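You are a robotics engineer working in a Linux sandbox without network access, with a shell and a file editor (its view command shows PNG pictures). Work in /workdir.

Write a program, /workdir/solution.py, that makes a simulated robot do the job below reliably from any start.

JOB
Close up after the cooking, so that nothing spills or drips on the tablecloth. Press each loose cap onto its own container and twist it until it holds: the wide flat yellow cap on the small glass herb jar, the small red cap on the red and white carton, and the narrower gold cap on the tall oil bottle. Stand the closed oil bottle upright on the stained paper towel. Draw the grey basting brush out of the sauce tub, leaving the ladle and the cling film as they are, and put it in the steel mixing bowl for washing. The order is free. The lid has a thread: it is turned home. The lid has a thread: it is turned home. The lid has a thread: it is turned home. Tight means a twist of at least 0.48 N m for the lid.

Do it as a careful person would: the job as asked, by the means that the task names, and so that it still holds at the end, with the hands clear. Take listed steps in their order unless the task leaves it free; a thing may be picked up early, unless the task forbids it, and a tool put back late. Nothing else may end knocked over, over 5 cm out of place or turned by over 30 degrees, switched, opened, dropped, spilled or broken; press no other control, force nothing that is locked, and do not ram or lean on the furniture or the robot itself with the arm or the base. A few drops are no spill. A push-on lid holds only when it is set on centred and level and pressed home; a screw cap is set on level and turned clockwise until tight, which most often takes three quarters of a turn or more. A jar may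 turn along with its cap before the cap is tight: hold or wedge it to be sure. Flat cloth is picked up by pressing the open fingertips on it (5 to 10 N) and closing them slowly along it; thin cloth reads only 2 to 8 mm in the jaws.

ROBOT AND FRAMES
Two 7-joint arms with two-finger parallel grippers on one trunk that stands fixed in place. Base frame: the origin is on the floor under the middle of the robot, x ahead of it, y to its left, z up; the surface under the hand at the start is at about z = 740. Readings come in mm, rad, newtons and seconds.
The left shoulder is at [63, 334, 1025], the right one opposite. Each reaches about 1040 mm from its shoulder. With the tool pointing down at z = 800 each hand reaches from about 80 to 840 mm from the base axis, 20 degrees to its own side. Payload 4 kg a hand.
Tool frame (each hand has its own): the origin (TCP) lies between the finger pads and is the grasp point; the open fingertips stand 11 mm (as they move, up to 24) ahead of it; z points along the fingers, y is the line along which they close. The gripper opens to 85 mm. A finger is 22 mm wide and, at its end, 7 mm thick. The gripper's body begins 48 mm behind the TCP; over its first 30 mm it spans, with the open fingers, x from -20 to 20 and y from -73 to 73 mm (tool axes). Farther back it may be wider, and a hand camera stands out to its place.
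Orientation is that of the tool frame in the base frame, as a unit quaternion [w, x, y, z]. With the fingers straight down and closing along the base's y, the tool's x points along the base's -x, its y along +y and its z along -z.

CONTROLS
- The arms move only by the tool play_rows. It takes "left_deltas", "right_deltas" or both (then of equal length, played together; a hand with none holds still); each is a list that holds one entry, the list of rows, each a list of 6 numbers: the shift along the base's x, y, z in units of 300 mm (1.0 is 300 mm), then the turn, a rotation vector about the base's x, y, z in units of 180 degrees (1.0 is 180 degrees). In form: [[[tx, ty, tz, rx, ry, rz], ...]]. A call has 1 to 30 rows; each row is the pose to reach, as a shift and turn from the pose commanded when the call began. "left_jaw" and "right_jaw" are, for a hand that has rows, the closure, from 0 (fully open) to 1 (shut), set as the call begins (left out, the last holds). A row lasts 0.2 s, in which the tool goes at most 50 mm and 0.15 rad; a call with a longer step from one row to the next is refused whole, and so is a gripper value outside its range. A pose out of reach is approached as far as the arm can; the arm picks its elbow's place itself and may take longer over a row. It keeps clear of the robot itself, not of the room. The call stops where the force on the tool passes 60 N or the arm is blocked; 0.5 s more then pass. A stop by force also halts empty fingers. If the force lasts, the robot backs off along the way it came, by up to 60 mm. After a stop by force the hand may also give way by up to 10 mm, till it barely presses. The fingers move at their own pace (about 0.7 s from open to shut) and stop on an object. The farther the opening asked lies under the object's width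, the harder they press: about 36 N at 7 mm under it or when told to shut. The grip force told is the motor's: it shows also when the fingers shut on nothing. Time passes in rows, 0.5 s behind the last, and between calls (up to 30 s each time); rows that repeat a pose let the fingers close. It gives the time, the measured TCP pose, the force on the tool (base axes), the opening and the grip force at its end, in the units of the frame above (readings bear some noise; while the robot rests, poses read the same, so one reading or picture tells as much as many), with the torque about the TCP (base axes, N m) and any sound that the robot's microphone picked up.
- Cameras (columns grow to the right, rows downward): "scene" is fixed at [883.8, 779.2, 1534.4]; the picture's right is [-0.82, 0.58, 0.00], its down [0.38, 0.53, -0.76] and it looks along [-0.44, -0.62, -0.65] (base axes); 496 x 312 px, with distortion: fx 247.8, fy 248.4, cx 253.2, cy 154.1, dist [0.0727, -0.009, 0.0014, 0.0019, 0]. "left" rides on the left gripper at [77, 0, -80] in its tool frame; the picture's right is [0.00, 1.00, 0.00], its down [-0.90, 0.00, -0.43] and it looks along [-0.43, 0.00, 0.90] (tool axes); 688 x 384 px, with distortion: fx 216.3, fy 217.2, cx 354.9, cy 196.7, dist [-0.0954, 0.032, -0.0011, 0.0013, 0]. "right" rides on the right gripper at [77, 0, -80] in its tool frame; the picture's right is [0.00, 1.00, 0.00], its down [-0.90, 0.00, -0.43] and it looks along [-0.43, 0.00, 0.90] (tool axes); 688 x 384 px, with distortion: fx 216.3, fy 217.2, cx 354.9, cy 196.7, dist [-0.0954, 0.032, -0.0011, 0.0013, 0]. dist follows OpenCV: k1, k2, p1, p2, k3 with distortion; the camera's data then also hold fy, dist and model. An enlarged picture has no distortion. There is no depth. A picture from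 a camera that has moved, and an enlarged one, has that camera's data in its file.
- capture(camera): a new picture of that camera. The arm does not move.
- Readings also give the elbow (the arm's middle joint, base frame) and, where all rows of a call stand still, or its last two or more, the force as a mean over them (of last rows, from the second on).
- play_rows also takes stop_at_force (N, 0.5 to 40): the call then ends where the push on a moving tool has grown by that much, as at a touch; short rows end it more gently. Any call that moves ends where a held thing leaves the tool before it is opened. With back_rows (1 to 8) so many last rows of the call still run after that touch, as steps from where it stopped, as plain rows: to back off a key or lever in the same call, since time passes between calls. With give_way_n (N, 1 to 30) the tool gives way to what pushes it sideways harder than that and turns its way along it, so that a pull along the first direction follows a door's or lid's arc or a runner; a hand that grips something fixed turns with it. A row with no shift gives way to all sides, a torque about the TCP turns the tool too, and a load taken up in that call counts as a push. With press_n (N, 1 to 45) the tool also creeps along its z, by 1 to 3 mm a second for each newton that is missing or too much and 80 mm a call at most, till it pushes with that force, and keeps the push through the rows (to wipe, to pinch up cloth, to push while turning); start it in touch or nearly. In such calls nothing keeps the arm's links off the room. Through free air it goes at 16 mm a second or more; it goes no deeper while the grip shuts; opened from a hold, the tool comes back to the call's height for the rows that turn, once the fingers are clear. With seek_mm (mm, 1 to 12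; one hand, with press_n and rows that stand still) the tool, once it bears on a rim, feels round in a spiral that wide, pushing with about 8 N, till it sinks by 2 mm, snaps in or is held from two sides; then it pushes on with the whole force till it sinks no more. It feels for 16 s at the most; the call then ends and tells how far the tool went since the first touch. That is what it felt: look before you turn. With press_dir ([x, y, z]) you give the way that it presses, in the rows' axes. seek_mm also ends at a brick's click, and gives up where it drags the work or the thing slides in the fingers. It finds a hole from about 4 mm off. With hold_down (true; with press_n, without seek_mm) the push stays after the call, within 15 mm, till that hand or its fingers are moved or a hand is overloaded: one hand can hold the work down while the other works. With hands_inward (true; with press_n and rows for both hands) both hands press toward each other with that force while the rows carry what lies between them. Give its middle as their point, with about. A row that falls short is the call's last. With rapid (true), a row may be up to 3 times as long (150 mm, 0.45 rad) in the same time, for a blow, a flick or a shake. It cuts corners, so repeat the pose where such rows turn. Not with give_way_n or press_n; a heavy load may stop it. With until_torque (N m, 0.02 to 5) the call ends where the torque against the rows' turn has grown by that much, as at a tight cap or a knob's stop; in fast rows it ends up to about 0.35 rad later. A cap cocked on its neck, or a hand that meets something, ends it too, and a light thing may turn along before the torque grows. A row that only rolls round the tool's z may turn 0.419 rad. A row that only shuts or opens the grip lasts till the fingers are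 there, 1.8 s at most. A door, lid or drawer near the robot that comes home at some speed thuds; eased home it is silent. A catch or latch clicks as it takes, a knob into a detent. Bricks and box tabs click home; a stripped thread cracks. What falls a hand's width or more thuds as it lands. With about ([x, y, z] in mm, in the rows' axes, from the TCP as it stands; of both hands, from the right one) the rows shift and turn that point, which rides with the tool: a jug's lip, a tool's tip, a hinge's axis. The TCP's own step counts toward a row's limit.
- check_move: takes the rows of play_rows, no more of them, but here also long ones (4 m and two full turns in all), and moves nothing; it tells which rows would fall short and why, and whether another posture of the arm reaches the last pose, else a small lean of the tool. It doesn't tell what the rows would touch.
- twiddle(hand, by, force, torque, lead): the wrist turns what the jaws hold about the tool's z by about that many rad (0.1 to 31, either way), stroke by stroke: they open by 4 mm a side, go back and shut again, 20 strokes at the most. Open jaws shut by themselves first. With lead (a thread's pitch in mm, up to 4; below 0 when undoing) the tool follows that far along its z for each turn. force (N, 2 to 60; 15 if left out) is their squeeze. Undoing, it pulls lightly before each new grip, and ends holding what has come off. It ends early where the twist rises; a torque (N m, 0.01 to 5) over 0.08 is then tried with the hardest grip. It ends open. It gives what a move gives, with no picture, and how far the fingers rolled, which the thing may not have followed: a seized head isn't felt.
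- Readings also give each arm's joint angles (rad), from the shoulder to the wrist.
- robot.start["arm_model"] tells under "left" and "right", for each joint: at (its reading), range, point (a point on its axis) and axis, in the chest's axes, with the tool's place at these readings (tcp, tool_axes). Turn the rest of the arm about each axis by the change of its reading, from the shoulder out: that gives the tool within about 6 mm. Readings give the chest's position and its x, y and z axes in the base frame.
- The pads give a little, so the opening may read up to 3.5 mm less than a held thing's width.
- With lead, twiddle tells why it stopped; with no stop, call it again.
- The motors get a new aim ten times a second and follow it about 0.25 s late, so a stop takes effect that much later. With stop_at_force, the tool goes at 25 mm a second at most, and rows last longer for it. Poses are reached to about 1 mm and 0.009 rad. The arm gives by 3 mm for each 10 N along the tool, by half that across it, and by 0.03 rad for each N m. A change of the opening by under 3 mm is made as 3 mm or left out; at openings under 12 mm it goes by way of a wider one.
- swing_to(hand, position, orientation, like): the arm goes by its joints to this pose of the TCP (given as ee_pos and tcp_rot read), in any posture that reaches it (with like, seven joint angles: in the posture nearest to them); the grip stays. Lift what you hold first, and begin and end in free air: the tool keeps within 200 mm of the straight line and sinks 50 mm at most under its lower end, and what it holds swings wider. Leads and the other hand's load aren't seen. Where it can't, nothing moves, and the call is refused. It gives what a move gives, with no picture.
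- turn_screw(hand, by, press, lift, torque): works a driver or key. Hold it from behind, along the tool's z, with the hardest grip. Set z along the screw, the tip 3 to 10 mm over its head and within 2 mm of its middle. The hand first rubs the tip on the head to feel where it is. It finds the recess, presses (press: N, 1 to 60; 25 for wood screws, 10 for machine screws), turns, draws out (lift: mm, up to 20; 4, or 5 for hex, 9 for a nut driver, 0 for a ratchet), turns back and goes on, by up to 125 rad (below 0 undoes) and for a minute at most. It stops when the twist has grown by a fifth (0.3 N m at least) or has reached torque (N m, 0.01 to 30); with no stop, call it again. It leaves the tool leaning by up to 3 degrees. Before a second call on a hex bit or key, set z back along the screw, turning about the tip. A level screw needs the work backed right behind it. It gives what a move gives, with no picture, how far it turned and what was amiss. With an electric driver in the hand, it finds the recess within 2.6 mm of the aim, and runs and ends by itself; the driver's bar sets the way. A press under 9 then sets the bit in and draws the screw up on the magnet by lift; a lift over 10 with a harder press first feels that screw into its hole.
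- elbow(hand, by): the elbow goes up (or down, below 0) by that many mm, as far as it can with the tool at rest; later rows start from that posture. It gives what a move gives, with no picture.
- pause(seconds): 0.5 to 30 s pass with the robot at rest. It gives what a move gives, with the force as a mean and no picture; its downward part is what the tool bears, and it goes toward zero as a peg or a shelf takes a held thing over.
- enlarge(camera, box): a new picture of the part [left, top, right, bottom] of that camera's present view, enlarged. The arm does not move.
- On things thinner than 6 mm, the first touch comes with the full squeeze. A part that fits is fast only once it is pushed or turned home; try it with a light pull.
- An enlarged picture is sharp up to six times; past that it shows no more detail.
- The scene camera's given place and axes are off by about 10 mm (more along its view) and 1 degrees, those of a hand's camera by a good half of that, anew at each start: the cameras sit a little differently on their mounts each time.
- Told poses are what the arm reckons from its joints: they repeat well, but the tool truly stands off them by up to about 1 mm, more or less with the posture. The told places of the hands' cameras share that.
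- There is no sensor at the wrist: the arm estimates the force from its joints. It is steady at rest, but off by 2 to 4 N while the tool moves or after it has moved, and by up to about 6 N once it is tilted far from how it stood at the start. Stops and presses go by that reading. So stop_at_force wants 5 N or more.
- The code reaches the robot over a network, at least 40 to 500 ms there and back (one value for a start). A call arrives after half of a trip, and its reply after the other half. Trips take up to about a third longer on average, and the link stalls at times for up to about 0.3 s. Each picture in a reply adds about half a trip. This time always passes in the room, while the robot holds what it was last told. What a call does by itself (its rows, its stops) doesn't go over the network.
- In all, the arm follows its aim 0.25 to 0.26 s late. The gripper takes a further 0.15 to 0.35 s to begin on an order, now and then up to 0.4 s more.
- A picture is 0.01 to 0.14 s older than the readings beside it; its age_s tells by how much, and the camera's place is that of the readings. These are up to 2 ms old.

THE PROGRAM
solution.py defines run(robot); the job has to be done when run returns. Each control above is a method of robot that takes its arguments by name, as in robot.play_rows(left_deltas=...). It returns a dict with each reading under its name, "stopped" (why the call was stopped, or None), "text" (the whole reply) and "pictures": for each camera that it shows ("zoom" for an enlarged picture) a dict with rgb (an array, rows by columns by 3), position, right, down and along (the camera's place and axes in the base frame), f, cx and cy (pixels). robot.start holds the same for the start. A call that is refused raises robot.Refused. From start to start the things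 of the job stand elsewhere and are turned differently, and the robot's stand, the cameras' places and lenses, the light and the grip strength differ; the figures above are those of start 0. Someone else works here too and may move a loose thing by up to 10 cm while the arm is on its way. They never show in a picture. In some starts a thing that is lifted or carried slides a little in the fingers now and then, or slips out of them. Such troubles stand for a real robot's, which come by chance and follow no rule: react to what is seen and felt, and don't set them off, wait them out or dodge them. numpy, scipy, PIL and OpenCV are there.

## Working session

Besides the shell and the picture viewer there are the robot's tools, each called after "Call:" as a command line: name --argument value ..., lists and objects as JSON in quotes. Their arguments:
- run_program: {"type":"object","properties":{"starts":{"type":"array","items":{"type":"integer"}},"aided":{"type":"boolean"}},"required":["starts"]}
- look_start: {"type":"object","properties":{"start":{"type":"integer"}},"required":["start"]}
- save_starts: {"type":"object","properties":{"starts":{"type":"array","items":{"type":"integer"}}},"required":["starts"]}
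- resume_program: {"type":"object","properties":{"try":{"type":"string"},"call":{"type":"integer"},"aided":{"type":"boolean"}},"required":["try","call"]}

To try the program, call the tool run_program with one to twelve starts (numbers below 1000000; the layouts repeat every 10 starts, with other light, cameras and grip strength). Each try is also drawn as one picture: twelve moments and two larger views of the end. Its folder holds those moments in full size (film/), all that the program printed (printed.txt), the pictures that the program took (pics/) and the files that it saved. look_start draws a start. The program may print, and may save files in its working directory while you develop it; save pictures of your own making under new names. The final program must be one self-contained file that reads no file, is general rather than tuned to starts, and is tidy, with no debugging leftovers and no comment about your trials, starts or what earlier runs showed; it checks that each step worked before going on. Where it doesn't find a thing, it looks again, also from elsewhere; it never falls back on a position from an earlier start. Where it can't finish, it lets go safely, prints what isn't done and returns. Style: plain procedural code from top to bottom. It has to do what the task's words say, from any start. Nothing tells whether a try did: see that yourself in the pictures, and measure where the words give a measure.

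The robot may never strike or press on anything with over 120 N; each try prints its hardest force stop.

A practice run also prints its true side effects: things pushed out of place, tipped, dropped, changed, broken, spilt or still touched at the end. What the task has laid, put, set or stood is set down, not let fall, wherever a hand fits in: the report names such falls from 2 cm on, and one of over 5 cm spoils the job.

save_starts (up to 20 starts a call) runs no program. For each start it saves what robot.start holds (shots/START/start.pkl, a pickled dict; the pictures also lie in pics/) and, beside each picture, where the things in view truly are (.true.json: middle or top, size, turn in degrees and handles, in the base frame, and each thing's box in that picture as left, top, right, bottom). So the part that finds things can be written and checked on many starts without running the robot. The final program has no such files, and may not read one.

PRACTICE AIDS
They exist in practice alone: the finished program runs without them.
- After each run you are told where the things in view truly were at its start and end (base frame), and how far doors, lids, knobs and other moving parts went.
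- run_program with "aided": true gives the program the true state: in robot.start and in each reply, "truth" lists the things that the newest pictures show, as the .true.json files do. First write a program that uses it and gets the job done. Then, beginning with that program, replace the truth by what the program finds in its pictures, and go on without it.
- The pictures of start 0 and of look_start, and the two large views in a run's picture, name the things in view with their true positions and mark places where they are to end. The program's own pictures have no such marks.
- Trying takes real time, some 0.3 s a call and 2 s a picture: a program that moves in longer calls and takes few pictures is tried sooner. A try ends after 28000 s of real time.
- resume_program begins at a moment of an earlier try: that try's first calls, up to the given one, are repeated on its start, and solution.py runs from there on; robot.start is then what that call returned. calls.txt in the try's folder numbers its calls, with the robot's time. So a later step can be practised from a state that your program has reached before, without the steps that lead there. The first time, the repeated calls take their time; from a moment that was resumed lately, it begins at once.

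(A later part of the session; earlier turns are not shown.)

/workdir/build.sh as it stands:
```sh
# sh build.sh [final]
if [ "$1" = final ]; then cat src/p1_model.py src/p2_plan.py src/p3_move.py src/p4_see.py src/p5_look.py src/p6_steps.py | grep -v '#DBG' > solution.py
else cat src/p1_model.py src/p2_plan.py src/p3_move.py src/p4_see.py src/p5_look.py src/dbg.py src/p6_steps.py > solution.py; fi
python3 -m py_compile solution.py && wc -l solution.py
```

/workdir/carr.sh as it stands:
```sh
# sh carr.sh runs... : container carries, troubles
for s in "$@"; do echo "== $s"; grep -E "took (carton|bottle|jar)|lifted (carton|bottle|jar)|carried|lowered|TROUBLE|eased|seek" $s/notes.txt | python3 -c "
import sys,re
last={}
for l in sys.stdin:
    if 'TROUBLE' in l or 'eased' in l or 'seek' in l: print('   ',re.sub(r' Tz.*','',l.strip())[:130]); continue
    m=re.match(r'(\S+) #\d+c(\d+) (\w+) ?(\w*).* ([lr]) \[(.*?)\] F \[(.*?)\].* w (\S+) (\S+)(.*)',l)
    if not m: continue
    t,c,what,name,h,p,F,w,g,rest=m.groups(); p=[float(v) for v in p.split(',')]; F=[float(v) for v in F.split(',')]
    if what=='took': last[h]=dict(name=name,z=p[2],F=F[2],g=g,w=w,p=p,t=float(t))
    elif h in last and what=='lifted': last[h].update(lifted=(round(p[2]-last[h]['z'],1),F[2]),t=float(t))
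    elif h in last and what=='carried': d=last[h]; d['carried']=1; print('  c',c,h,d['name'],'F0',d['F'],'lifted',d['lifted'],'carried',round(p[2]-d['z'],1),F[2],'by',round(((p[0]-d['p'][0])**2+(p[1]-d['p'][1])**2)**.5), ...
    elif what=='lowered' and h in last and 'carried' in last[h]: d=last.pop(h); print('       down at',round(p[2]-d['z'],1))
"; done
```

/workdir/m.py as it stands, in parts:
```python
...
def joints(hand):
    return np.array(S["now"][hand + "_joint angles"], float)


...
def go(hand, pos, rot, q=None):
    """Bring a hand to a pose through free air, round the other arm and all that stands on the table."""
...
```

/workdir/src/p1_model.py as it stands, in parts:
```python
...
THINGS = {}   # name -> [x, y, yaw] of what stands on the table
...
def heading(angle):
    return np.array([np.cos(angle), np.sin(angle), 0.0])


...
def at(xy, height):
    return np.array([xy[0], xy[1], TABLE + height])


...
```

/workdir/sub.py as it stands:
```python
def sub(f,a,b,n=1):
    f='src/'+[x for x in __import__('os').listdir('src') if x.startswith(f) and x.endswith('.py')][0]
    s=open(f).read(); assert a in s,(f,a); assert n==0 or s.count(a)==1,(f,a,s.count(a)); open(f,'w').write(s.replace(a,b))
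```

Call:
run_program --starts '[52,54,56]'

```text
start 52: the program ran to its end; ended at 949 s after 510 calls; force stops 0; side effects: none; picture: runs/026_start52/film.png
truly, at the start (base frame, mm): spice jar middle [316.0, 14.0, 790.0], turned -137.0 degrees; passata carton middle [373.0, -86.0, 806.0], turned -9.0 degrees; olive oil bottle middle [441.0, -223.0, 884.0], turned -81.0 degrees; stained paper towel middle [408.0, 288.0, 741.0], its own corners [[283.0, 173.0, 740.0], [533.0, 175.0, 741.0], [532.0, 403.0, 740.0], [280.0, 401.0, 740.0]], 100% lying open; basting brush middle [689.0, 493.0, 837.0], turned -11.0 degrees; steel mixing bowl middle [357.0, -475.0, 795.0], turned 171.0 degrees; lid middle [380.0, 70.0, 749.0], turned 0.0 degrees; clean paper towel middle [428.0, 255.0, 740.0], its own corners [[314.0, 140.0, 740.0], [542.0, 140.0, 740.0], [542.0, 370.0, 740.0], [314.0, 370.0, 740.0]], 100% lying open; glass bowl middle [633.0, 271.0, 783.0], turned 0.0 degrees; lid middle [380.0, -30.0, 745.0], turned 0.0 degrees; lid middle [380.0, -150.0, 750.0], turned 0.0 degrees; egg yolk middle [607.0, 260.0, 749.0]
truly, at the end (base frame, mm): spice jar middle [315.0, 13.0, 790.0], turned -138.0 degrees; passata carton middle [374.0, -85.0, 806.0], turned -10.0 degrees; olive oil bottle middle [402.0, 294.0, 885.0], turned -90.0 degrees; stained paper towel middle [408.0, 288.0, 741.0], its own corners [[285.0, 172.0, 740.0], [534.0, 176.0, 741.0], [532.0, 404.0, 740.0], [280.0, 399.0, 740.0]], 100% lying open; basting brush middle [368.0, -539.0, 828.0], turned -80.0 degrees; steel mixing bowl middle [357.0, -475.0, 795.0], turned 171.0 degrees; lid middle [401.0, 294.0, 1022.0], turned -1.0 degrees; cling film middle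 [587.0, 461.0, 817.0], turned -7.0 degrees; cast-iron skillet middle [410.0, 620.0, 783.0], turned 73.0 degrees; bacon rasher middle [380.0, 507.0, 764.0]; bacon rasher middle [368.0, 550.0, 765.0]; bacon rasher middle [450.0, 525.0, 765.0]; bacon rasher middle [397.0, 586.0, 765.0]; bacon rasher middle [411.0, 625.0, 764.0]; round wooden board middle [395.0, 558.0, 748.0], turned 20.0 degrees
Looking again: the yellow cap has slipped in the fingers.
The cap of the jar is tight: 0.85 N m after 4.6 rad.
The cap of the carton is tight: 0.84 N m after 4.9 rad.
The cap of the bottle is tight: 0.77 N m after 4.7 rad.
Looking again: the bottle no longer hangs free in the fingers.
Done.

start 54: the program ran to its end; ended at 922 s after 447 calls; force stops 0; side effects: none; picture: runs/026_start54/film.png
truly, at the start (base frame, mm): spice jar middle [444.0, -62.0, 790.0], turned -18.0 degrees; passata carton middle [308.0, -64.0, 806.0], turned 167.0 degrees; olive oil bottle middle [370.0, -230.0, 884.0], turned 86.0 degrees; stained paper towel middle [408.0, 288.0, 741.0], its own corners [[283.0, 173.0, 740.0], [533.0, 175.0, 741.0], [532.0, 403.0, 740.0], [280.0, 401.0, 740.0]], 100% lying open; basting brush middle [689.0, 493.0, 837.0], turned -11.0 degrees; steel mixing bowl middle [392.0, -478.0, 795.0], turned 82.0 degrees; lid middle [380.0, 70.0, 749.0], turned 0.0 degrees; clean paper towel middle [428.0, 255.0, 740.0], its own corners [[314.0, 140.0, 740.0], [542.0, 140.0, 740.0], [542.0, 370.0, 740.0], [314.0, 370.0, 740.0]], 100% lying open; glass bowl middle [633.0, 271.0, 783.0], turned 0.0 degrees; lid middle [380.0, -30.0, 745.0], turned 0.0 degrees; egg yolk middle [607.0, 260.0, 749.0]
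truly, at the end (base frame, mm): spice jar middle [444.0, -63.0, 790.0], turned -18.0 degrees; passata carton middle [308.0, -65.0, 806.0], turned 167.0 degrees; olive oil bottle middle [406.0, 290.0, 885.0], turned 90.0 degrees; stained paper towel middle [408.0, 289.0, 741.0], its own corners [[285.0, 172.0, 740.0], [535.0, 177.0, 741.0], [532.0, 405.0, 740.0], [280.0, 400.0, 740.0]], 100% lying open; basting brush middle [405.0, -544.0, 829.0], turned -80.0 degrees; steel mixing bowl middle [392.0, -478.0, 795.0], turned 82.0 degrees; lid middle [406.0, 290.0, 1022.0], turned 155.0 degrees; cling film middle [587.0, 461.0, 817.0], turned -7.0 degrees; cast-iron skillet middle [410.0, 620.0, 783.0], turned 73.0 degrees; bacon rasher middle [380.0, 507.0, 764.0]; bacon rasher middle [368.0, 550.0, 765.0]; bacon rasher middle [450.0, 525.0, 765.0]; bacon rasher middle [397.0, 586.0, 765.0]; bacon rasher middle [411.0, 625.0, 764.0]; round wooden board middle [395.0, 558.0, 748.0], turned 20.0 degrees
The cap of the jar is tight: 0.79 N m after 4.7 rad.
The cap of the carton is tight: 0.83 N m after 4.9 rad.
The cap of the bottle is tight: 0.78 N m after 4.9 rad.
Done.

start 56: the program ran to its end; ended at 1134 s after 582 calls; force stops 0; side effects: none; picture: runs/026_start56/film.png
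truly, at the start (base frame, mm): spice jar middle [388.0, -91.0, 790.0], turned -69.0 degrees; passata carton middle [271.0, -173.0, 806.0], turned -79.0 degrees; olive oil bottle middle [334.0, -276.0, 884.0], turned 14.0 degrees; stained paper towel middle [358.0, 238.0, 741.0], its own corners [[233.0, 123.0, 740.0], [483.0, 125.0, 741.0], [482.0, 353.0, 740.0], [230.0, 351.0, 740.0]], 100% lying open; basting brush middle [639.0, 443.0, 837.0], turned -11.0 degrees; steel mixing bowl middle [353.0, -538.0, 795.0], turned 180.0 degrees; lid middle [330.0, -200.0, 750.0], turned 0.0 degrees
truly, at the end (base frame, mm): spice jar middle [389.0, -91.0, 790.0], turned -75.0 degrees; passata carton middle [272.0, -173.0, 806.0], turned -81.0 degrees; olive oil bottle middle [361.0, 235.0, 885.0], turned -39.0 degrees; stained paper towel middle [358.0, 237.0, 741.0], its own corners [[234.0, 121.0, 740.0], [484.0, 124.0, 741.0], [483.0, 352.0, 740.0], [231.0, 349.0, 740.0]], 100% lying open; basting brush middle [366.0, -603.0, 828.0], turned -80.0 degrees; steel mixing bowl middle [353.0, -538.0, 795.0], turned 180.0 degrees; lid middle [361.0, 235.0, 1022.0], turned 109.0 degrees; cling film middle [537.0, 411.0, 817.0], turned -7.0 degrees; cast-iron skillet middle [360.0, 570.0, 783.0], turned 73.0 degrees; bacon rasher middle [400.0, 475.0, 765.0]; bacon rasher middle [347.0, 536.0, 765.0]; bacon rasher middle [361.0, 575.0, 764.0]; bacon rasher middle [318.0, 500.0, 765.0]; bacon rasher middle [330.0, 457.0, 764.0]; round wooden board middle [345.0, 508.0, 748.0], turned 20.0 degrees
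truly, parts that move: pepper mill top turns from 0 (shut) to 360 (open) degrees: 0 at the start, 0 to 0 on the way, 0 at the end; dial turns from 0 (shut) to 355 (open) degrees: 0 at the start, 0 to 0 on the way, 0 at the end
Looking again: right hand: it found no way there; nothing moved.
The cap of the jar is tight: 0.82 N m after 4.7 rad.
The cap of the carton is tight: 0.83 N m after 4.9 rad.
Looking again: the gold cap has slipped in the fingers.
Looking again: the gold cap has slipped in the fingers.
The cap of the bottle is tight: 0.76 N m after 4.9 rad.
Done.
```

```bash
cd /workdir; sh carr.sh runs/026_*; grep -B8 -A6 "found no way" runs/026_start56/notes.txt | cut -c1-160; grep "in hand" runs/026_start5[26]/notes.txt | cut -d' ' -f2- | tr '\n' ' '
```

```text
== runs/026_start52
    278.4 #41c154 TROUBLE the yellow cap has slipped in the fingers
  c 266 r carton F0 -0.7 lifted (16.3, -6.0) carried 6.5 -4.1 by 103 in 10 s   
       down at 0.0
  c 420 l bottle F0 1.4 lifted (16.4, -7.7) carried 9.9 -2.1 by 283 in 25 s  stopped in row 21 (
    775.8 #76c420 TROUBLE the bottle no longer hangs free in the fingers
  c 459 l bottle F0 1.9 lifted (15.7, -8.7) carried 7.9 -5.0 by 236 in 20 s   
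       down at 1.0
  c 492 r carton F0 0.4 lifted (15.9, -6.4) carried 7.8 -5.6 by 101 in 9 s   
       down at -0.1
== runs/026_start54
  c 236 r carton F0 0.6 lifted (16.1, -4.8) carried 6.4 -3.0 by 141 in 12 s   
       down at -0.7
  c 325 r bottle F0 1.3 lifted (17.0, -6.5) carried 6.3 -6.2 by 41 in 4 s   
       down at 0.0
  c 394 l bottle F0 1.8 lifted (15.1, -7.4) carried 8.1 -0.5 by 560 in 48 s   
       down at 8.2
  c 430 r carton F0 2.5 lifted (15.8, -4.9) carried 6.4 -3.2 by 140 in 12 s   
       down at 4.8
== runs/026_start56
    209.1 #29c107 TROUBLE right hand: it found no way there; nothing moved
    368.9 #49c200 press 11.3 {'seek_mm': 5} r [388.8, -93.6, 854.9] F [-1.7, 0.0, -0.1]
  c 270 r carton F0 0.6 lifted (16.2, -5.1) carried 6.5 -5.2 by 220 in 19 s   
       down at 0.3
  c 366 r bottle F0 0.4 lifted (15.7, -7.7) carried 6.2 -6.3 by 60 in 6 s   
       down at -0.1
    727.4 #74c392 TROUBLE the gold cap has slipped in the fingers
    816.7 #83c437 TROUBLE the gold cap has slipped in the fingers
  c 526 l bottle F0 1.8 lifted (16.9, -7.3) carried 5.3 -4.6 by 572 in 49 s   
       down at 0.5
  c 560 r carton F0 -1.6 lifted (16.2, -5.8) carried 6.8 -5.3 by 221 in 18 s   
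       down at -0.1
181.5 #29c96 lay (array([347.00351924, 217.69077502, 750.        ]), -0.95)
181.5 #29c96 go left [347. 218. 917.] glide
184.8 #29c97   off None [-0.25  0.02 -0.29 -0.01  0.08 -0.   -0.09]
190.2 #29c99 lowered l [347.8, 217.5, 766.9] F [0.0, -1.5, 1.7] Tz -0.09 0.08 w 26.9 44.5 stopped in row 13 (left hand): the force on the tool changed by as muc
196.0 #29c102 go left [ 400.  520. 1180.] glide
199.0 #29c103   off None [ 0.17  0.    0.18 -0.   -0.    0.01  0.01]
199.0 #29c103 go right [208. 210. 940.] glide
204.5 #29c104   off None [-2.82 -1.43 -2.42 -0.02 -0.48  0.09  0.37]
209.1 #29c107 TROUBLE right hand: it found no way there; nothing moved
209.1 #29c107 go left [ 380.  290. 1180.] glide
211.7 #29c108   off None [-0.41 -0.   -0.3  -0.01 -0.08  0.    0.1 ]
211.7 #30c109 go left [ 400.  520. 1180.] glide
214.3 #30c110   off None [ 0.16 -0.    0.17  0.01 -0.01 -0.    0.  ]
214.3 #31c111 go right [ 320.  -40. 1180.] swing
222.3 #32c114 go right [ 320. -270. 1180.] glide
#39c148 in hand yellow cap [0.97 0.91] #41c154 in hand yellow cap [0.1  0.89] #48c192 in hand yellow cap [0.99 0.94] #50c196 in hand yellow cap [1.35 0.86] #51c202 in hand yellow cap [1.29 0.91] #61c283 in hand red cap [1.02 0.76] #63c288 in hand red cap [1.13 0.73] #64c294 in hand red cap [1.38 0.77] #72c371 in hand gold cap [0.69 0.72] #74c378 in hand gold cap [0.69 1.  ] #75c384 in hand gold cap [0.9  1.14] #46c174 in hand yellow cap [1.05 1.  ] #48c180 in hand yellow cap [1.   0.84] #49c183 in hand yellow cap [0.98 0.87] #59c289 in hand red cap [0.75 0.77] #61c293 in hand red cap [0.98 0.82] #62c299 in hand red cap [1.13 0.78] #72c383 in hand gold cap [0.71 0.74] #74c392 in hand gold cap [0.12 0.76] #81c428 in hand gold cap [0.71 0.74] #83c437 in hand gold cap [0.25 0.74] #90c468 in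 hand gold cap [0.7  0.73] #92c478 in hand gold cap [0.71 0.78] #93c484 in hand gold cap [0.7  0.82] 
```

```bash
cd /workdir && cat > e6.py <<'EOF'
from sub import sub
sub('p3', '''def go(hand, pos, rot, q=None):
    """Bring a hand to a pose through free air, round the other arm and all that stands on the table."""
    q = free_posture''', '''def go(hand, pos, rot, q=None, any_posture=False):
    """Bring a hand to a pose through free air, round the other arm and all that stands on the table."""
    q = free_posture''')
sub('p3', '''        if not stopped and np.abs(joints(hand) - q).max() < (0.15 if rot[2, 2] > -0.8 else 0.45):
''', '''        if not stopped and (any_posture or np.abs(joints(hand) - q).max() < (0.15 if rot[2, 2] > -0.8 else 0.45)):
''')
sub('p5', 'return go(hand, pos, rot, q)', 'return go(hand, pos, rot, q, any_posture=True)')
sub('p6', '(at(THINGS["bowl"], 56) + 26 * heading(yaw), yaw, 0.58)', '(at(THINGS["bowl"], 60) + 12 * heading(yaw), yaw, 0.48)')
EOF
PYTHONPATH=. python3 e6.py && sh build.sh && export OMP_NUM_THREADS=1 && python3 t8.py 0 10 2>&1 | tail -12 | cut -c1-200
```

```text
1669 solution.py
0: towel yaw -0.95 | cam handle yaw -100 rim 47 
1: towel yaw -0.95 | cam handle yaw -80 rim 47 
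2: towel yaw -0.95 | cam handle yaw -80 rim 47 
3: towel yaw -0.95 | cam handle yaw -80 rim 47 
4: towel yaw -0.95 | cam handle yaw -80 rim 47 
5: towel yaw -0.95 | cam handle yaw -100 rim 47 
6: towel yaw -0.95 | cam handle yaw -80 rim 47 
7: towel yaw -0.95 | cam handle yaw -80 rim 47 
8: towel yaw -0.95 | cam handle yaw -80 rim 47 
9: towel yaw -0.95 | cam handle yaw -80 rim 47 
```

Call:
run_program --starts '[60,62,64,65,66,67,68,69,71,73,76,79]'

```text
start 60: the program ran to its end; ended at 825 s after 450 calls; force stops 0; side effects: none; picture: runs/027_start60/film.png
truly, at the start (base frame, mm): spice jar middle [244.0, -149.0, 790.0], turned -22.0 degrees; passata carton middle [419.0, -215.0, 806.0], turned 0.0 degrees; olive oil bottle middle [337.0, -285.0, 884.0], turned -173.0 degrees; stained paper towel middle [358.0, 238.0, 741.0], its own corners [[233.0, 123.0, 740.0], [483.0, 125.0, 741.0], [482.0, 353.0, 740.0], [230.0, 351.0, 740.0]], 100% lying open; basting brush middle [639.0, 443.0, 837.0], turned -11.0 degrees; steel mixing bowl middle [313.0, -490.0, 795.0], turned 4.0 degrees; lid middle [330.0, 20.0, 749.0], turned 0.0 degrees; piece of mozzarella middle [594.0, -25.0, 754.0], turned 167.0 degrees; piece of mozzarella middle [573.0, -91.0, 754.0], turned 114.0 degrees; lid middle [330.0, -80.0, 745.0], turned 0.0 degrees; basil leaf middle [604.0, -109.0, 752.0], turned 140.0 degrees; piece of mozzarella middle [634.0, -73.0, 754.0], turned 160.0 degrees; piece of mozzarella middle [659.0, -9.0, 754.0], turned 3.0 degrees; glass bowl middle [583.0, 221.0, 783.0], turned 0.0 degrees; margherita pizza middle [640.0, -75.0, 750.0], turned 40.0 degrees; lid middle [330.0, -200.0, 750.0], turned 0.0 degrees
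truly, at the end (base frame, mm): spice jar middle [244.0, -147.0, 790.0], turned -30.0 degrees; passata carton middle [418.0, -214.0, 806.0], turned -3.0 degrees; olive oil bottle middle [353.0, 240.0, 885.0], turned 160.0 degrees; stained paper towel middle [358.0, 238.0, 741.0], its own corners [[236.0, 121.0, 740.0], [485.0, 128.0, 741.0], [481.0, 356.0, 740.0], [229.0, 349.0, 740.0]], 100% lying open; basting brush middle [303.0, -550.0, 827.0], turned -99.0 degrees; steel mixing bowl middle [313.0, -490.0, 795.0], turned 4.0 degrees; lid middle [353.0, 240.0, 1022.0], turned 154.0 degrees; cling film middle [537.0, 411.0, 817.0], turned -7.0 degrees; cast-iron skillet middle [360.0, 570.0, 783.0], turned 73.0 degrees; bacon rasher middle [400.0, 475.0, 765.0]; bacon rasher middle [347.0, 536.0, 765.0]; bacon rasher middle [361.0, 575.0, 764.0]; bacon rasher middle [318.0, 500.0, 765.0]; bacon rasher middle [330.0, 457.0, 764.0]; lid middle [418.0, -214.0, 871.0], turned -154.0 degrees; round wooden board middle [345.0, 508.0, 748.0], turned 20.0 degrees
The cap of the jar is tight: 0.83 N m after 4.7 rad.
The cap of the carton is tight: 0.88 N m after 4.8 rad.
The cap of the bottle is tight: 0.76 N m after 5.0 rad.
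Done.

start 62: the program ran to its end; ended at 815 s after 431 calls; force stops 0; side effects: none; picture: runs/027_start62/film.png
truly, at the start (base frame, mm): spice jar middle [316.0, 14.0, 790.0], turned -137.0 degrees; passata carton middle [373.0, -86.0, 806.0], turned -9.0 degrees; olive oil bottle middle [441.0, -223.0, 884.0], turned -81.0 degrees; stained paper towel middle [408.0, 288.0, 741.0], its own corners [[283.0, 173.0, 740.0], [533.0, 175.0, 741.0], [532.0, 403.0, 740.0], [280.0, 401.0, 740.0]], 100% lying open; basting brush middle [689.0, 493.0, 837.0], turned -11.0 degrees; steel mixing bowl middle [357.0, -475.0, 795.0], turned 171.0 degrees; lid middle [380.0, 70.0, 749.0], turned 0.0 degrees; clean paper towel middle [428.0, 255.0, 740.0], its own corners [[314.0, 140.0, 740.0], [542.0, 140.0, 740.0], [542.0, 370.0, 740.0], [314.0, 370.0, 740.0]], 100% lying open; glass bowl middle [633.0, 271.0, 783.0], turned 0.0 degrees; lid middle [380.0, -30.0, 745.0], turned 0.0 degrees; egg yolk middle [607.0, 260.0, 749.0]
truly, at the end (base frame, mm): spice jar middle [316.0, 14.0, 790.0], turned -137.0 degrees; passata carton middle [373.0, -85.0, 806.0], turned -8.0 degrees; olive oil bottle middle [406.0, 286.0, 885.0], turned -89.0 degrees; stained paper towel middle [409.0, 289.0, 741.0], its own corners [[284.0, 175.0, 740.0], [533.0, 176.0, 741.0], [534.0, 404.0, 740.0], [282.0, 402.0, 740.0]], 100% lying open; basting brush middle [370.0, -537.0, 827.0], turned -80.0 degrees; steel mixing bowl middle [357.0, -475.0, 795.0], turned 171.0 degrees; lid middle [406.0, 286.0, 1022.0], turned 2.0 degrees; cling film middle [587.0, 461.0, 817.0], turned -7.0 degrees; cast-iron skillet middle [410.0, 620.0, 783.0], turned 73.0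 degrees; bacon rasher middle [380.0, 507.0, 764.0]; bacon rasher middle [368.0, 550.0, 765.0]; bacon rasher middle [450.0, 525.0, 765.0]; bacon rasher middle [397.0, 586.0, 765.0]; bacon rasher middle [411.0, 625.0, 764.0]; round wooden board middle [395.0, 558.0, 748.0], turned 20.0 degrees
The cap of the jar is tight: 0.90 N m after 4.6 rad.
The cap of the carton is tight: 0.86 N m after 5.0 rad.
The cap of the bottle is tight: 0.81 N m after 4.6 rad.
Done.

start 64: the program ran to its end; ended at 1052 s after 524 calls; force stops 0; side effects: none; picture: runs/027_start64/film.png
truly, at the start (base frame, mm): spice jar middle [444.0, -62.0, 790.0], turned -18.0 degrees; passata carton middle [308.0, -64.0, 806.0], turned 167.0 degrees; olive oil bottle middle [370.0, -230.0, 884.0], turned 86.0 degrees; stained paper towel middle [408.0, 288.0, 741.0], its own corners [[283.0, 173.0, 740.0], [533.0, 175.0, 741.0], [532.0, 403.0, 740.0], [280.0, 401.0, 740.0]], 100% lying open; basting brush middle [689.0, 493.0, 837.0], turned -11.0 degrees; steel mixing bowl middle [392.0, -478.0, 795.0], turned 82.0 degrees; lid middle [380.0, 70.0, 749.0], turned 0.0 degrees; lid middle [380.0, -150.0, 750.0], turned 0.0 degrees; lid middle [380.0, -30.0, 745.0], turned 0.0 degrees; clean paper towel middle [428.0, 255.0, 740.0], its own corners [[314.0, 140.0, 740.0], [542.0, 140.0, 740.0], [542.0, 370.0, 740.0], [314.0, 370.0, 740.0]], 100% lying open
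truly, at the end (base frame, mm): spice jar middle [445.0, -61.0, 790.0], turned -17.0 degrees; passata carton middle [309.0, -63.0, 806.0], turned 167.0 degrees; olive oil bottle middle [407.0, 290.0, 885.0], turned 89.0 degrees; stained paper towel middle [408.0, 287.0, 741.0], its own corners [[282.0, 174.0, 740.0], [531.0, 172.0, 741.0], [535.0, 400.0, 740.0], [283.0, 402.0, 740.0]], 100% lying open; basting brush middle [404.0, -539.0, 826.0], turned -79.0 degrees; steel mixing bowl middle [392.0, -478.0, 795.0], turned 82.0 degrees; lid middle [407.0, 290.0, 1022.0], turned 86.0 degrees; cling film middle [587.0, 461.0, 817.0], turned -7.0 degrees; cast-iron skillet middle [410.0, 620.0, 783.0], turned 73.0 degrees; bacon rasher middle [380.0, 507.0, 764.0]; bacon rasher middle [368.0, 550.0, 765.0]; bacon rasher middle [450.0, 525.0, 765.0]; bacon rasher middle [397.0, 586.0, 765.0]; bacon rasher middle [411.0, 625.0, 764.0]; round wooden board middle [395.0, 558.0, 748.0], turned 20.0 degrees
Looking again: right hand: stopped in row 4 (right hand): the held thing left the tool; the commanded pose is now the measured one.
The cap of the jar is tight: 0.77 N m after 4.7 rad.
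The cap of the carton is tight: 0.77 N m after 4.9 rad.
The cap of the bottle is tight: 0.76 N m after 5.2 rad.
Looking again: the bottle no longer hangs free in the fingers.
Done.

start 65: the program ran to its end; ended at 774 s after 425 calls; force stops 0; side effects: none; picture: runs/027_start65/film.png
truly, at the start (base frame, mm): spice jar middle [248.0, -51.0, 790.0], turned 111.0 degrees; passata carton middle [404.0, -38.0, 806.0], turned -120.0 degrees; olive oil bottle middle [286.0, -297.0, 884.0], turned -30.0 degrees; stained paper towel middle [358.0, 238.0, 741.0], its own corners [[233.0, 123.0, 740.0], [483.0, 125.0, 741.0], [482.0, 353.0, 740.0], [230.0, 351.0, 740.0]], 100% lying open; basting brush middle [639.0, 443.0, 837.0], turned -11.0 degrees; steel mixing bowl middle [315.0, -559.0, 795.0], turned 171.0 degrees; lid middle [330.0, -200.0, 750.0], turned 0.0 degrees
truly, at the end (base frame, mm): spice jar middle [247.0, -51.0, 790.0], turned 110.0 degrees; passata carton middle [404.0, -37.0, 806.0], turned -120.0 degrees; olive oil bottle middle [355.0, 241.0, 885.0], turned -1.0 degrees; stained paper towel middle [358.0, 239.0, 741.0], its own corners [[234.0, 123.0, 740.0], [484.0, 127.0, 741.0], [483.0, 355.0, 740.0], [231.0, 351.0, 740.0]], 100% lying open; basting brush middle [305.0, -621.0, 827.0], turned -101.0 degrees; steel mixing bowl middle [315.0, -559.0, 795.0], turned 171.0 degrees; lid middle [355.0, 241.0, 1022.0], turned 97.0 degrees; cling film middle [537.0, 411.0, 817.0], turned -7.0 degrees; cast-iron skillet middle [360.0, 570.0, 783.0], turned 73.0 degrees; bacon rasher middle [400.0, 475.0, 765.0]; bacon rasher middle [347.0, 536.0, 765.0]; bacon rasher middle [361.0, 575.0, 764.0]; bacon rasher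 middle [318.0, 500.0, 765.0]; bacon rasher middle [330.0, 457.0, 764.0]; round wooden board middle [345.0, 508.0, 748.0], turned 20.0 degrees
The cap of the jar is tight: 0.78 N m after 4.6 rad.
The cap of the carton is tight: 0.90 N m after 4.8 rad.
The cap of the bottle is tight: 0.76 N m after 5.0 rad.
Done.

start 66: the program ran to its end; ended at 879 s after 462 calls; force stops 0; side effects: none; picture: runs/027_start66/film.png
truly, at the start (base frame, mm): spice jar middle [388.0, -91.0, 790.0], turned -69.0 degrees; passata carton middle [271.0, -173.0, 806.0], turned -79.0 degrees; olive oil bottle middle [334.0, -276.0, 884.0], turned 14.0 degrees; stained paper towel middle [358.0, 238.0, 741.0], its own corners [[233.0, 123.0, 740.0], [483.0, 125.0, 741.0], [482.0, 353.0, 740.0], [230.0, 351.0, 740.0]], 100% lying open; basting brush middle [639.0, 443.0, 837.0], turned -11.0 degrees; steel mixing bowl middle [353.0, -538.0, 795.0], turned 180.0 degrees; lid middle [330.0, -200.0, 750.0], turned 0.0 degrees; lid middle [330.0, 20.0, 749.0], turned 0.0 degrees; glass bowl middle [583.0, 221.0, 783.0], turned 0.0 degrees; piece of mozzarella middle [594.0, -25.0, 754.0], turned 167.0 degrees; egg yolk middle [557.0, 210.0, 749.0]; clean paper towel middle [378.0, 205.0, 740.0], its own corners [[264.0, 90.0, 740.0], [492.0, 90.0, 740.0], [492.0, 320.0, 740.0], [264.0, 320.0, 740.0]], 100% lying open; piece of mozzarella middle [573.0, -91.0, 754.0], turned 114.0 degrees; lid middle [330.0, -80.0, 745.0], turned 0.0 degrees; piece of mozzarella middle [659.0, -9.0, 754.0], turned 3.0 degrees; piece of mozzarella middle [634.0, -73.0, 754.0], turned 160.0 degrees
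truly, at the end (base frame, mm): spice jar middle [387.0, -90.0, 790.0], turned -74.0 degrees; passata carton middle [271.0, -174.0, 806.0], turned -79.0 degrees; olive oil bottle middle [362.0, 227.0, 885.0], turned -41.0 degrees; stained paper towel middle [358.0, 238.0, 741.0], its own corners [[235.0, 121.0, 740.0], [484.0, 126.0, 741.0], [481.0, 354.0, 740.0], [229.0, 349.0, 740.0]], 100% lying open; basting brush middle [364.0, -593.0, 829.0], turned -80.0 degrees; steel mixing bowl middle [353.0, -538.0, 795.0], turned -180.0 degrees; lid middle [362.0, 227.0, 1022.0], turned 102.0 degrees; cling film middle [537.0, 411.0, 817.0], turned -7.0 degrees; cast-iron skillet middle [360.0, 570.0, 783.0], turned 73.0 degrees; bacon rasher middle [400.0, 475.0, 765.0]; bacon rasher middle [347.0, 536.0, 765.0]; bacon rasher middle [361.0, 575.0, 764.0]; bacon rasher middle [318.0, 500.0, 765.0]; bacon rasher middle [330.0, 457.0, 764.0]; round wooden board middle [345.0, 508.0, 748.0], turned 20.0 degrees
The cap of the jar is tight: 0.84 N m after 4.7 rad.
The cap of the carton is tight: 0.90 N m after 4.8 rad.
The cap of the bottle is tight: 0.71 N m after 5.2 rad.
Done.

start 67: the program ran to its end; ended at 1050 s after 480 calls; force stops 0; side effects: none; picture: runs/027_start67/film.png
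truly, at the start (base frame, mm): spice jar middle [530.0, -122.0, 790.0], turned 30.0 degrees; passata carton middle [349.0, -287.0, 806.0], turned -158.0 degrees; olive oil bottle middle [526.0, -240.0, 884.0], turned -84.0 degrees; stained paper towel middle [458.0, 238.0, 741.0], its own corners [[333.0, 123.0, 740.0], [583.0, 125.0, 741.0], [582.0, 353.0, 740.0], [330.0, 351.0, 740.0]], 100% lying open; basting brush middle [739.0, 443.0, 837.0], turned -11.0 degrees; steel mixing bowl middle [428.0, -612.0, 795.0], turned 173.0 degrees; lid middle [430.0, -200.0, 750.0], turned 0.0 degrees
truly, at the end (base frame, mm): spice jar middle [530.0, -122.0, 790.0], turned 30.0 degrees; passata carton middle [348.0, -286.0, 806.0], turned -162.0 degrees; olive oil bottle middle [452.0, 241.0, 885.0], turned -89.0 degrees; stained paper towel middle [460.0, 241.0, 741.0], its own corners [[339.0, 122.0, 741.0], [588.0, 131.0, 741.0], [582.0, 359.0, 740.0], [331.0, 350.0, 740.0]], 100% lying open; basting brush middle [441.0, -673.0, 827.0], turned -80.0 degrees; steel mixing bowl middle [428.0, -612.0, 795.0], turned 174.0 degrees; lid middle [452.0, 241.0, 1022.0], turned -22.0 degrees; lid middle [348.0, -286.0, 871.0], turned 137.0 degrees; cast-iron skillet middle [460.0, 570.0, 783.0], turned 73.0 degrees; bacon rasher middle [418.0, 500.0, 765.0]; bacon rasher middle [447.0, 536.0, 765.0]; bacon rasher middle [430.0, 457.0, 764.0]; bacon rasher middle [461.0, 575.0, 764.0]; bacon rasher middle [500.0, 475.0, 765.0]; cling film middle [637.0, 411.0, 817.0], turned -7.0 degrees; round wooden board middle [445.0, 508.0, 748.0], turned 20.0 degrees
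Looking again: right hand: stopped in row 4 (right hand): the held thing left the tool; the commanded pose is now the measured one.
Looking again: right hand: stopped in row 4 (right hand): the held thing left the tool; the commanded pose is now the measured one.
The cap of the jar is tight: 0.89 N m after 4.7 rad.
The cap of the carton is tight: 0.84 N m after 5.1 rad.
The cap of the bottle is tight: 0.66 N m after 5.1 rad.
Done.

start 68: the program ran to its end; ended at 781 s after 417 calls; force stops 0; side effects: none; picture: runs/027_start68/film.png
truly, at the start (base frame, mm): spice jar middle [319.0, -84.0, 790.0], turned -123.0 degrees; passata carton middle [460.0, -90.0, 806.0], turned 0.0 degrees; olive oil bottle middle [435.0, -233.0, 884.0], turned -164.0 degrees; stained paper towel middle [408.0, 288.0, 741.0], its own corners [[283.0, 173.0, 740.0], [533.0, 175.0, 741.0], [532.0, 403.0, 740.0], [280.0, 401.0, 740.0]], 100% lying open; basting brush middle [689.0, 493.0, 837.0], turned -11.0 degrees; steel mixing bowl middle [385.0, -477.0, 795.0], turned -8.0 degrees; lid middle [380.0, -150.0, 750.0], turned 0.0 degrees; lid middle [380.0, 70.0, 749.0], turned 0.0 degrees; clean paper towel middle [428.0, 255.0, 740.0], its own corners [[314.0, 140.0, 740.0], [542.0, 140.0, 740.0], [542.0, 370.0, 740.0], [314.0, 370.0, 740.0]], 100% lying open; glass bowl middle [633.0, 271.0, 783.0], turned 0.0 degrees; lid middle [380.0, -30.0, 745.0], turned 0.0 degrees; egg yolk middle [607.0, 260.0, 749.0]; cling film middle [587.0, 461.0, 817.0], turned -7.0 degrees
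truly, at the end (base frame, mm): spice jar middle [318.0, -84.0, 790.0], turned -124.0 degrees; passata carton middle [460.0, -89.0, 806.0], turned -4.0 degrees; olive oil bottle middle [402.0, 287.0, 885.0], turned 179.0 degrees; stained paper towel middle [409.0, 290.0, 741.0], its own corners [[286.0, 173.0, 740.0], [535.0, 179.0, 741.0], [532.0, 407.0, 740.0], [280.0, 400.0, 740.0]], 100% lying open; basting brush middle [397.0, -541.0, 822.0], turned -81.0 degrees; steel mixing bowl middle [385.0, -475.0, 795.0], turned -8.0 degrees; lid middle [402.0, 287.0, 1022.0], turned 72.0 degrees; cling film middle [587.0, 461.0, 817.0], turned -7.0 degrees; cast-iron skillet middle [410.0, 620.0, 783.0], turned 73.0 degrees; bacon rasher middle [380.0, 507.0, 764.0]; bacon rasher middle [368.0, 550.0, 765.0]; bacon rasher middle [450.0, 525.0, 765.0]; bacon rasher middle [397.0, 586.0, 765.0]; bacon rasher middle [411.0, 625.0, 764.0]; round wooden board middle [395.0, 558.0, 748.0], turned 20.0 degrees
Looking again: right hand: stopped (right hand): the held thing left the tool; the commanded pose is now the measured one.
The cap of the jar is tight: 0.77 N m after 4.7 rad.
The cap of the carton is tight: 0.79 N m after 5.0 rad.
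The cap of the bottle is tight: 0.76 N m after 4.8 rad.
Done.

start 69: the program ran to its end; ended at 933 s after 459 calls; force stops 0; side effects: none; picture: runs/027_start69/film.png
truly, at the start (base frame, mm): spice jar middle [378.0, -140.0, 790.0], turned 41.0 degrees; passata carton middle [460.0, -140.0, 806.0], turned 0.0 degrees; olive oil bottle middle [377.0, -314.0, 884.0], turned 20.0 degrees; stained paper towel middle [408.0, 238.0, 741.0], its own corners [[283.0, 123.0, 740.0], [533.0, 125.0, 741.0], [532.0, 353.0, 740.0], [280.0, 351.0, 740.0]], 100% lying open; basting brush middle [689.0, 443.0, 837.0], turned -11.0 degrees; steel mixing bowl middle [397.0, -516.0, 795.0], turned -83.0 degrees; lid middle [380.0, 20.0, 749.0], turned 0.0 degrees; lid middle [380.0, -80.0, 745.0], turned 0.0 degrees; clean paper towel middle [428.0, 205.0, 740.0], its own corners [[314.0, 90.0, 740.0], [542.0, 90.0, 740.0], [542.0, 320.0, 740.0], [314.0, 320.0, 740.0]], 100% lying open
truly, at the end (base frame, mm): spice jar middle [377.0, -141.0, 790.0], turned 42.0 degrees; passata carton middle [460.0, -140.0, 806.0], turned -2.0 degrees; olive oil bottle middle [404.0, 240.0, 885.0], turned -1.0 degrees; stained paper towel middle [411.0, 239.0, 741.0], its own corners [[287.0, 123.0, 740.0], [536.0, 127.0, 741.0], [535.0, 355.0, 740.0], [283.0, 351.0, 740.0]], 100% lying open; basting brush middle [408.0, -577.0, 827.0], turned -80.0 degrees; steel mixing bowl middle [397.0, -516.0, 795.0], turned -82.0 degrees; lid middle [404.0, 240.0, 1022.0], turned 56.0 degrees; cast-iron skillet middle [410.0, 570.0, 783.0], turned 73.0 degrees; cling film middle [587.0, 411.0, 817.0], turned -7.0 degrees; bacon rasher middle [397.0, 536.0,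 765.0]; bacon rasher middle [368.0, 500.0, 765.0]; bacon rasher middle [411.0, 575.0, 764.0]; bacon rasher middle [450.0, 475.0, 765.0]; bacon rasher middle [380.0, 457.0, 764.0]; round wooden board middle [395.0, 508.0, 748.0], turned 20.0 degrees
The cap of the jar is tight: 0.77 N m after 4.6 rad.
The cap of the carton is tight: 0.95 N m after 4.9 rad.
The cap of the bottle is tight: 0.72 N m after 5.1 rad.
Done.

start 71: the program ran to its end; ended at 833 s after 421 calls; force stops 0; side effects: none; picture: runs/027_start71/film.png
truly, at the start (base frame, mm): spice jar middle [368.0, -206.0, 790.0], turned -68.0 degrees; passata carton middle [519.0, -216.0, 806.0], turned -134.0 degrees; olive oil bottle middle [508.0, -356.0, 884.0], turned -141.0 degrees; stained paper towel middle [458.0, 188.0, 741.0], its own corners [[333.0, 73.0, 740.0], [583.0, 75.0, 741.0], [582.0, 303.0, 740.0], [330.0, 301.0, 740.0]], 100% lying open; basting brush middle [739.0, 393.0, 837.0], turned -11.0 degrees; steel mixing bowl middle [419.0, -608.0, 795.0], turned -101.0 degrees; lid middle [430.0, -250.0, 750.0], turned 0.0 degrees
truly, at the end (base frame, mm): spice jar middle [368.0, -206.0, 790.0], turned -75.0 degrees; passata carton middle [519.0, -216.0, 806.0], turned -135.0 degrees; olive oil bottle middle [449.0, 192.0, 885.0], turned 180.0 degrees; stained paper towel middle [460.0, 189.0, 741.0], its own corners [[338.0, 71.0, 740.0], [588.0, 79.0, 741.0], [583.0, 307.0, 740.0], [331.0, 299.0, 740.0]], 100% lying open; basting brush middle [429.0, -666.0, 828.0], turned -81.0 degrees; steel mixing bowl middle [419.0, -608.0, 795.0], turned -101.0 degrees; lid middle [449.0, 192.0, 1022.0], turned 82.0 degrees; cast-iron skillet middle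 [460.0, 520.0, 783.0], turned 73.0 degrees; bacon rasher middle [447.0, 486.0, 765.0]; bacon rasher middle [461.0, 525.0, 764.0]; bacon rasher middle [418.0, 450.0, 765.0]; bacon rasher middle [430.0, 407.0, 764.0]; bacon rasher middle [500.0, 425.0, 765.0]; round wooden board middle [445.0, 458.0, 748.0], turned 20.0 degrees; cling film middle [637.0, 361.0, 817.0], turned -7.0 degrees
The cap of the jar is tight: 0.78 N m after 4.7 rad.
The cap of the carton is tight: 0.81 N m after 4.8 rad.
The cap of the bottle is tight: 0.74 N m after 5.4 rad.
Looking again: the bottle no longer hangs free in the fingers.
Done.

start 73: the program ran to its end; ended at 798 s after 440 calls; force stops 0; side effects: none; picture: runs/027_start73/film.png
truly, at the start (base frame, mm): spice jar middle [248.0, -180.0, 790.0], turned -1.0 degrees; passata carton middle [390.0, -132.0, 806.0], turned -89.0 degrees; olive oil bottle middle [268.0, -439.0, 884.0], turned -24.0 degrees; stained paper towel middle [358.0, 188.0, 741.0], its own corners [[233.0, 73.0, 740.0], [483.0, 75.0, 741.0], [482.0, 303.0, 740.0], [230.0, 301.0, 740.0]], 100% lying open; basting brush middle [639.0, 393.0, 837.0], turned -11.0 degrees; steel mixing bowl middle [348.0, -651.0, 795.0], turned -174.0 degrees
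truly, at the end (base frame, mm): spice jar middle [247.0, -180.0, 790.0], turned -2.0 degrees; passata carton middle [392.0, -132.0, 806.0], turned -88.0 degrees; olive oil bottle middle [352.0, 185.0, 885.0], turned 1.0 degrees; stained paper towel middle [359.0, 188.0, 741.0], its own corners [[236.0, 72.0, 740.0], [486.0, 77.0, 741.0], [483.0, 305.0, 740.0], [231.0, 299.0, 740.0]], 100% lying open; basting brush middle [358.0, -707.0, 829.0], turned -80.0 degrees; steel mixing bowl middle [348.0, -651.0, 795.0], turned -174.0 degrees; lid middle [352.0, 185.0, 1022.0], turned 156.0 degrees; cling film middle [537.0, 361.0, 817.0], turned -7.0 degrees; cast-iron skillet middle [360.0, 520.0, 783.0], turned 73.0 degrees; bacon rasher middle [361.0, 525.0, 764.0]; bacon rasher middle [347.0, 486.0, 765.0]; bacon rasher middle [400.0, 425.0, 765.0]; bacon rasher middle [318.0, 450.0, 765.0]; bacon rasher middle [330.0, 407.0, 764.0]; round wooden board middle [345.0, 458.0, 748.0], turned 20.0 degrees
truly, parts that move: pepper mill top turns from 0 (shut) to 360 (open) degrees: 0 at the start, 0 to 0 on the way, 0 at the end; kitchen scale tare button slides from 0 (shut) to 2 (open) mm: -0 at the start, -0 to -0 on the way, -0 at the end
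The cap of the jar is tight: 0.83 N m after 4.7 rad.
The cap of the carton is tight: 0.87 N m after 4.9 rad.
The cap of the bottle is tight: 0.75 N m after 5.1 rad.
Done.

start 76: the program ran to its end; ended at 1074 s after 479 calls; force stops 0; side effects: none; picture: runs/027_start76/film.png
truly, at the start (base frame, mm): spice jar middle [388.0, -91.0, 790.0], turned -69.0 degrees; passata carton middle [271.0, -173.0, 806.0], turned -79.0 degrees; olive oil bottle middle [334.0, -276.0, 884.0], turned 14.0 degrees; stained paper towel middle [358.0, 238.0, 741.0], its own corners [[233.0, 123.0, 740.0], [483.0, 125.0, 741.0], [482.0, 353.0, 740.0], [230.0, 351.0, 740.0]], 100% lying open; basting brush middle [639.0, 443.0, 837.0], turned -11.0 degrees; steel mixing bowl middle [353.0, -538.0, 795.0], turned 180.0 degrees; lid middle [330.0, 20.0, 749.0], turned 0.0 degrees; clean paper towel middle [378.0, 205.0, 740.0], its own corners [[264.0, 90.0, 740.0], [492.0, 90.0, 740.0], [492.0, 320.0, 740.0], [264.0, 320.0, 740.0]], 100% lying open; lid middle [330.0, -80.0, 745.0], turned 0.0 degrees; glass bowl middle [583.0, 221.0, 783.0], turned 0.0 degrees
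truly, at the end (base frame, mm): spice jar middle [388.0, -90.0, 790.0], turned -74.0 degrees; passata carton middle [272.0, -173.0, 806.0], turned -78.0 degrees; olive oil bottle middle [357.0, 236.0, 885.0], turned -39.0 degrees; stained paper towel middle [358.0, 238.0, 741.0], its own corners [[232.0, 124.0, 740.0], [482.0, 124.0, 741.0], [484.0, 352.0, 740.0], [232.0, 352.0, 740.0]], 100% lying open; basting brush middle [366.0, -598.0, 827.0], turned -79.0 degrees; steel mixing bowl middle [353.0, -538.0, 795.0], turned -180.0 degrees; lid middle [357.0, 236.0, 1022.0], turned 106.0 degrees; cling film middle [537.0, 411.0, 817.0], turned -7.0 degrees; cast-iron skillet middle [360.0, 570.0, 783.0], turned 73.0 degrees; bacon rasher middle [400.0, 475.0, 765.0]; bacon rasher middle [347.0, 536.0, 765.0]; bacon rasher middle [361.0, 575.0, 764.0]; bacon rasher middle [318.0, 500.0, 765.0]; bacon rasher middle [330.0, 457.0, 764.0]; round wooden board middle [345.0, 508.0, 748.0], turned 20.0 degrees
The cap of the jar is tight: 0.75 N m after 4.7 rad.
The cap of the carton is tight: 1.13 N m after 7.9 rad.
The cap of the bottle is tight: 0.76 N m after 4.9 rad.
Done.

start 79: the program ran to its end; ended at 1882 s after 971 calls; force stops 0; side effects: oil bottle tipped; picture: runs/027_start79/film.png
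truly, at the start (base frame, mm): spice jar middle [378.0, -140.0, 790.0], turned 41.0 degrees; passata carton middle [460.0, -140.0, 806.0], turned 0.0 degrees; olive oil bottle middle [377.0, -314.0, 884.0], turned 20.0 degrees; stained paper towel middle [408.0, 238.0, 741.0], its own corners [[283.0, 123.0, 740.0], [533.0, 125.0, 741.0], [532.0, 353.0, 740.0], [280.0, 351.0, 740.0]], 100% lying open; basting brush middle [689.0, 443.0, 837.0], turned -11.0 degrees; steel mixing bowl middle [397.0, -516.0, 795.0], turned -83.0 degrees; lid middle [380.0, 20.0, 749.0], turned 0.0 degrees; clean paper towel middle [428.0, 205.0, 740.0], its own corners [[314.0, 90.0, 740.0], [542.0, 90.0, 740.0], [542.0, 320.0, 740.0], [314.0, 320.0, 740.0]], 100% lying open; lid middle [380.0, -80.0, 745.0], turned 0.0 degrees; glass bowl middle [633.0, 221.0, 783.0], turned 0.0 degrees; lid middle [380.0, -200.0, 750.0], turned 0.0 degrees; piece of mozzarella middle [644.0, -25.0, 754.0], turned 167.0 degrees; egg yolk middle [607.0, 210.0, 749.0]; piece of mozzarella middle [623.0, -91.0, 754.0], turned 114.0 degrees
truly, at the end (base frame, mm): spice jar middle [378.0, -139.0, 790.0], turned 43.0 degrees; passata carton middle [460.0, -139.0, 806.0], turned -2.0 degrees; olive oil bottle middle [527.0, -321.0, 771.0], turned 0.0 degrees; stained paper towel middle [409.0, 238.0, 741.0], its own corners [[285.0, 122.0, 740.0], [535.0, 126.0, 741.0], [533.0, 354.0, 740.0], [281.0, 350.0, 740.0]], 100% lying open; basting brush middle [389.0, -577.0, 827.0], turned -94.0 degrees; steel mixing bowl middle [392.0, -515.0, 795.0], turned -96.0 degrees; cast-iron skillet middle [410.0, 570.0, 783.0], turned 73.0 degrees; cling film middle [587.0, 411.0, 817.0], turned -7.0 degrees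; bacon rasher middle [397.0, 536.0, 765.0]; bacon rasher middle [368.0, 500.0, 765.0]; bacon rasher middle [411.0, 575.0, 764.0]; bacon rasher middle [450.0, 475.0, 765.0]; bacon rasher middle [380.0, 457.0, 764.0]; round wooden board middle [395.0, 508.0, 748.0], turned 20.0 degrees
The cap of the jar is tight: 0.83 N m after 4.6 rad.
The cap of the carton is tight: 0.80 N m after 4.9 rad.
The cap of the bottle is tight: 0.82 N m after 4.7 rad.
Looking again: the bottle no longer hangs free in the fingers.
Looking again: the bottle is not to be seen.
Looking again: the bottle is not to be seen.
Looking again: the bottle is not to be seen.
Looking again: the bottle is not to be seen.
Looking again: the bottle is not to be seen.
Looking again: the bottle is not to be seen.
Looking again: the bottle is not to be seen.
Looking again: the bottle is not to be seen.
Not done: the bottle does not stand on the towel; the bottle is not to be seen standing.
```

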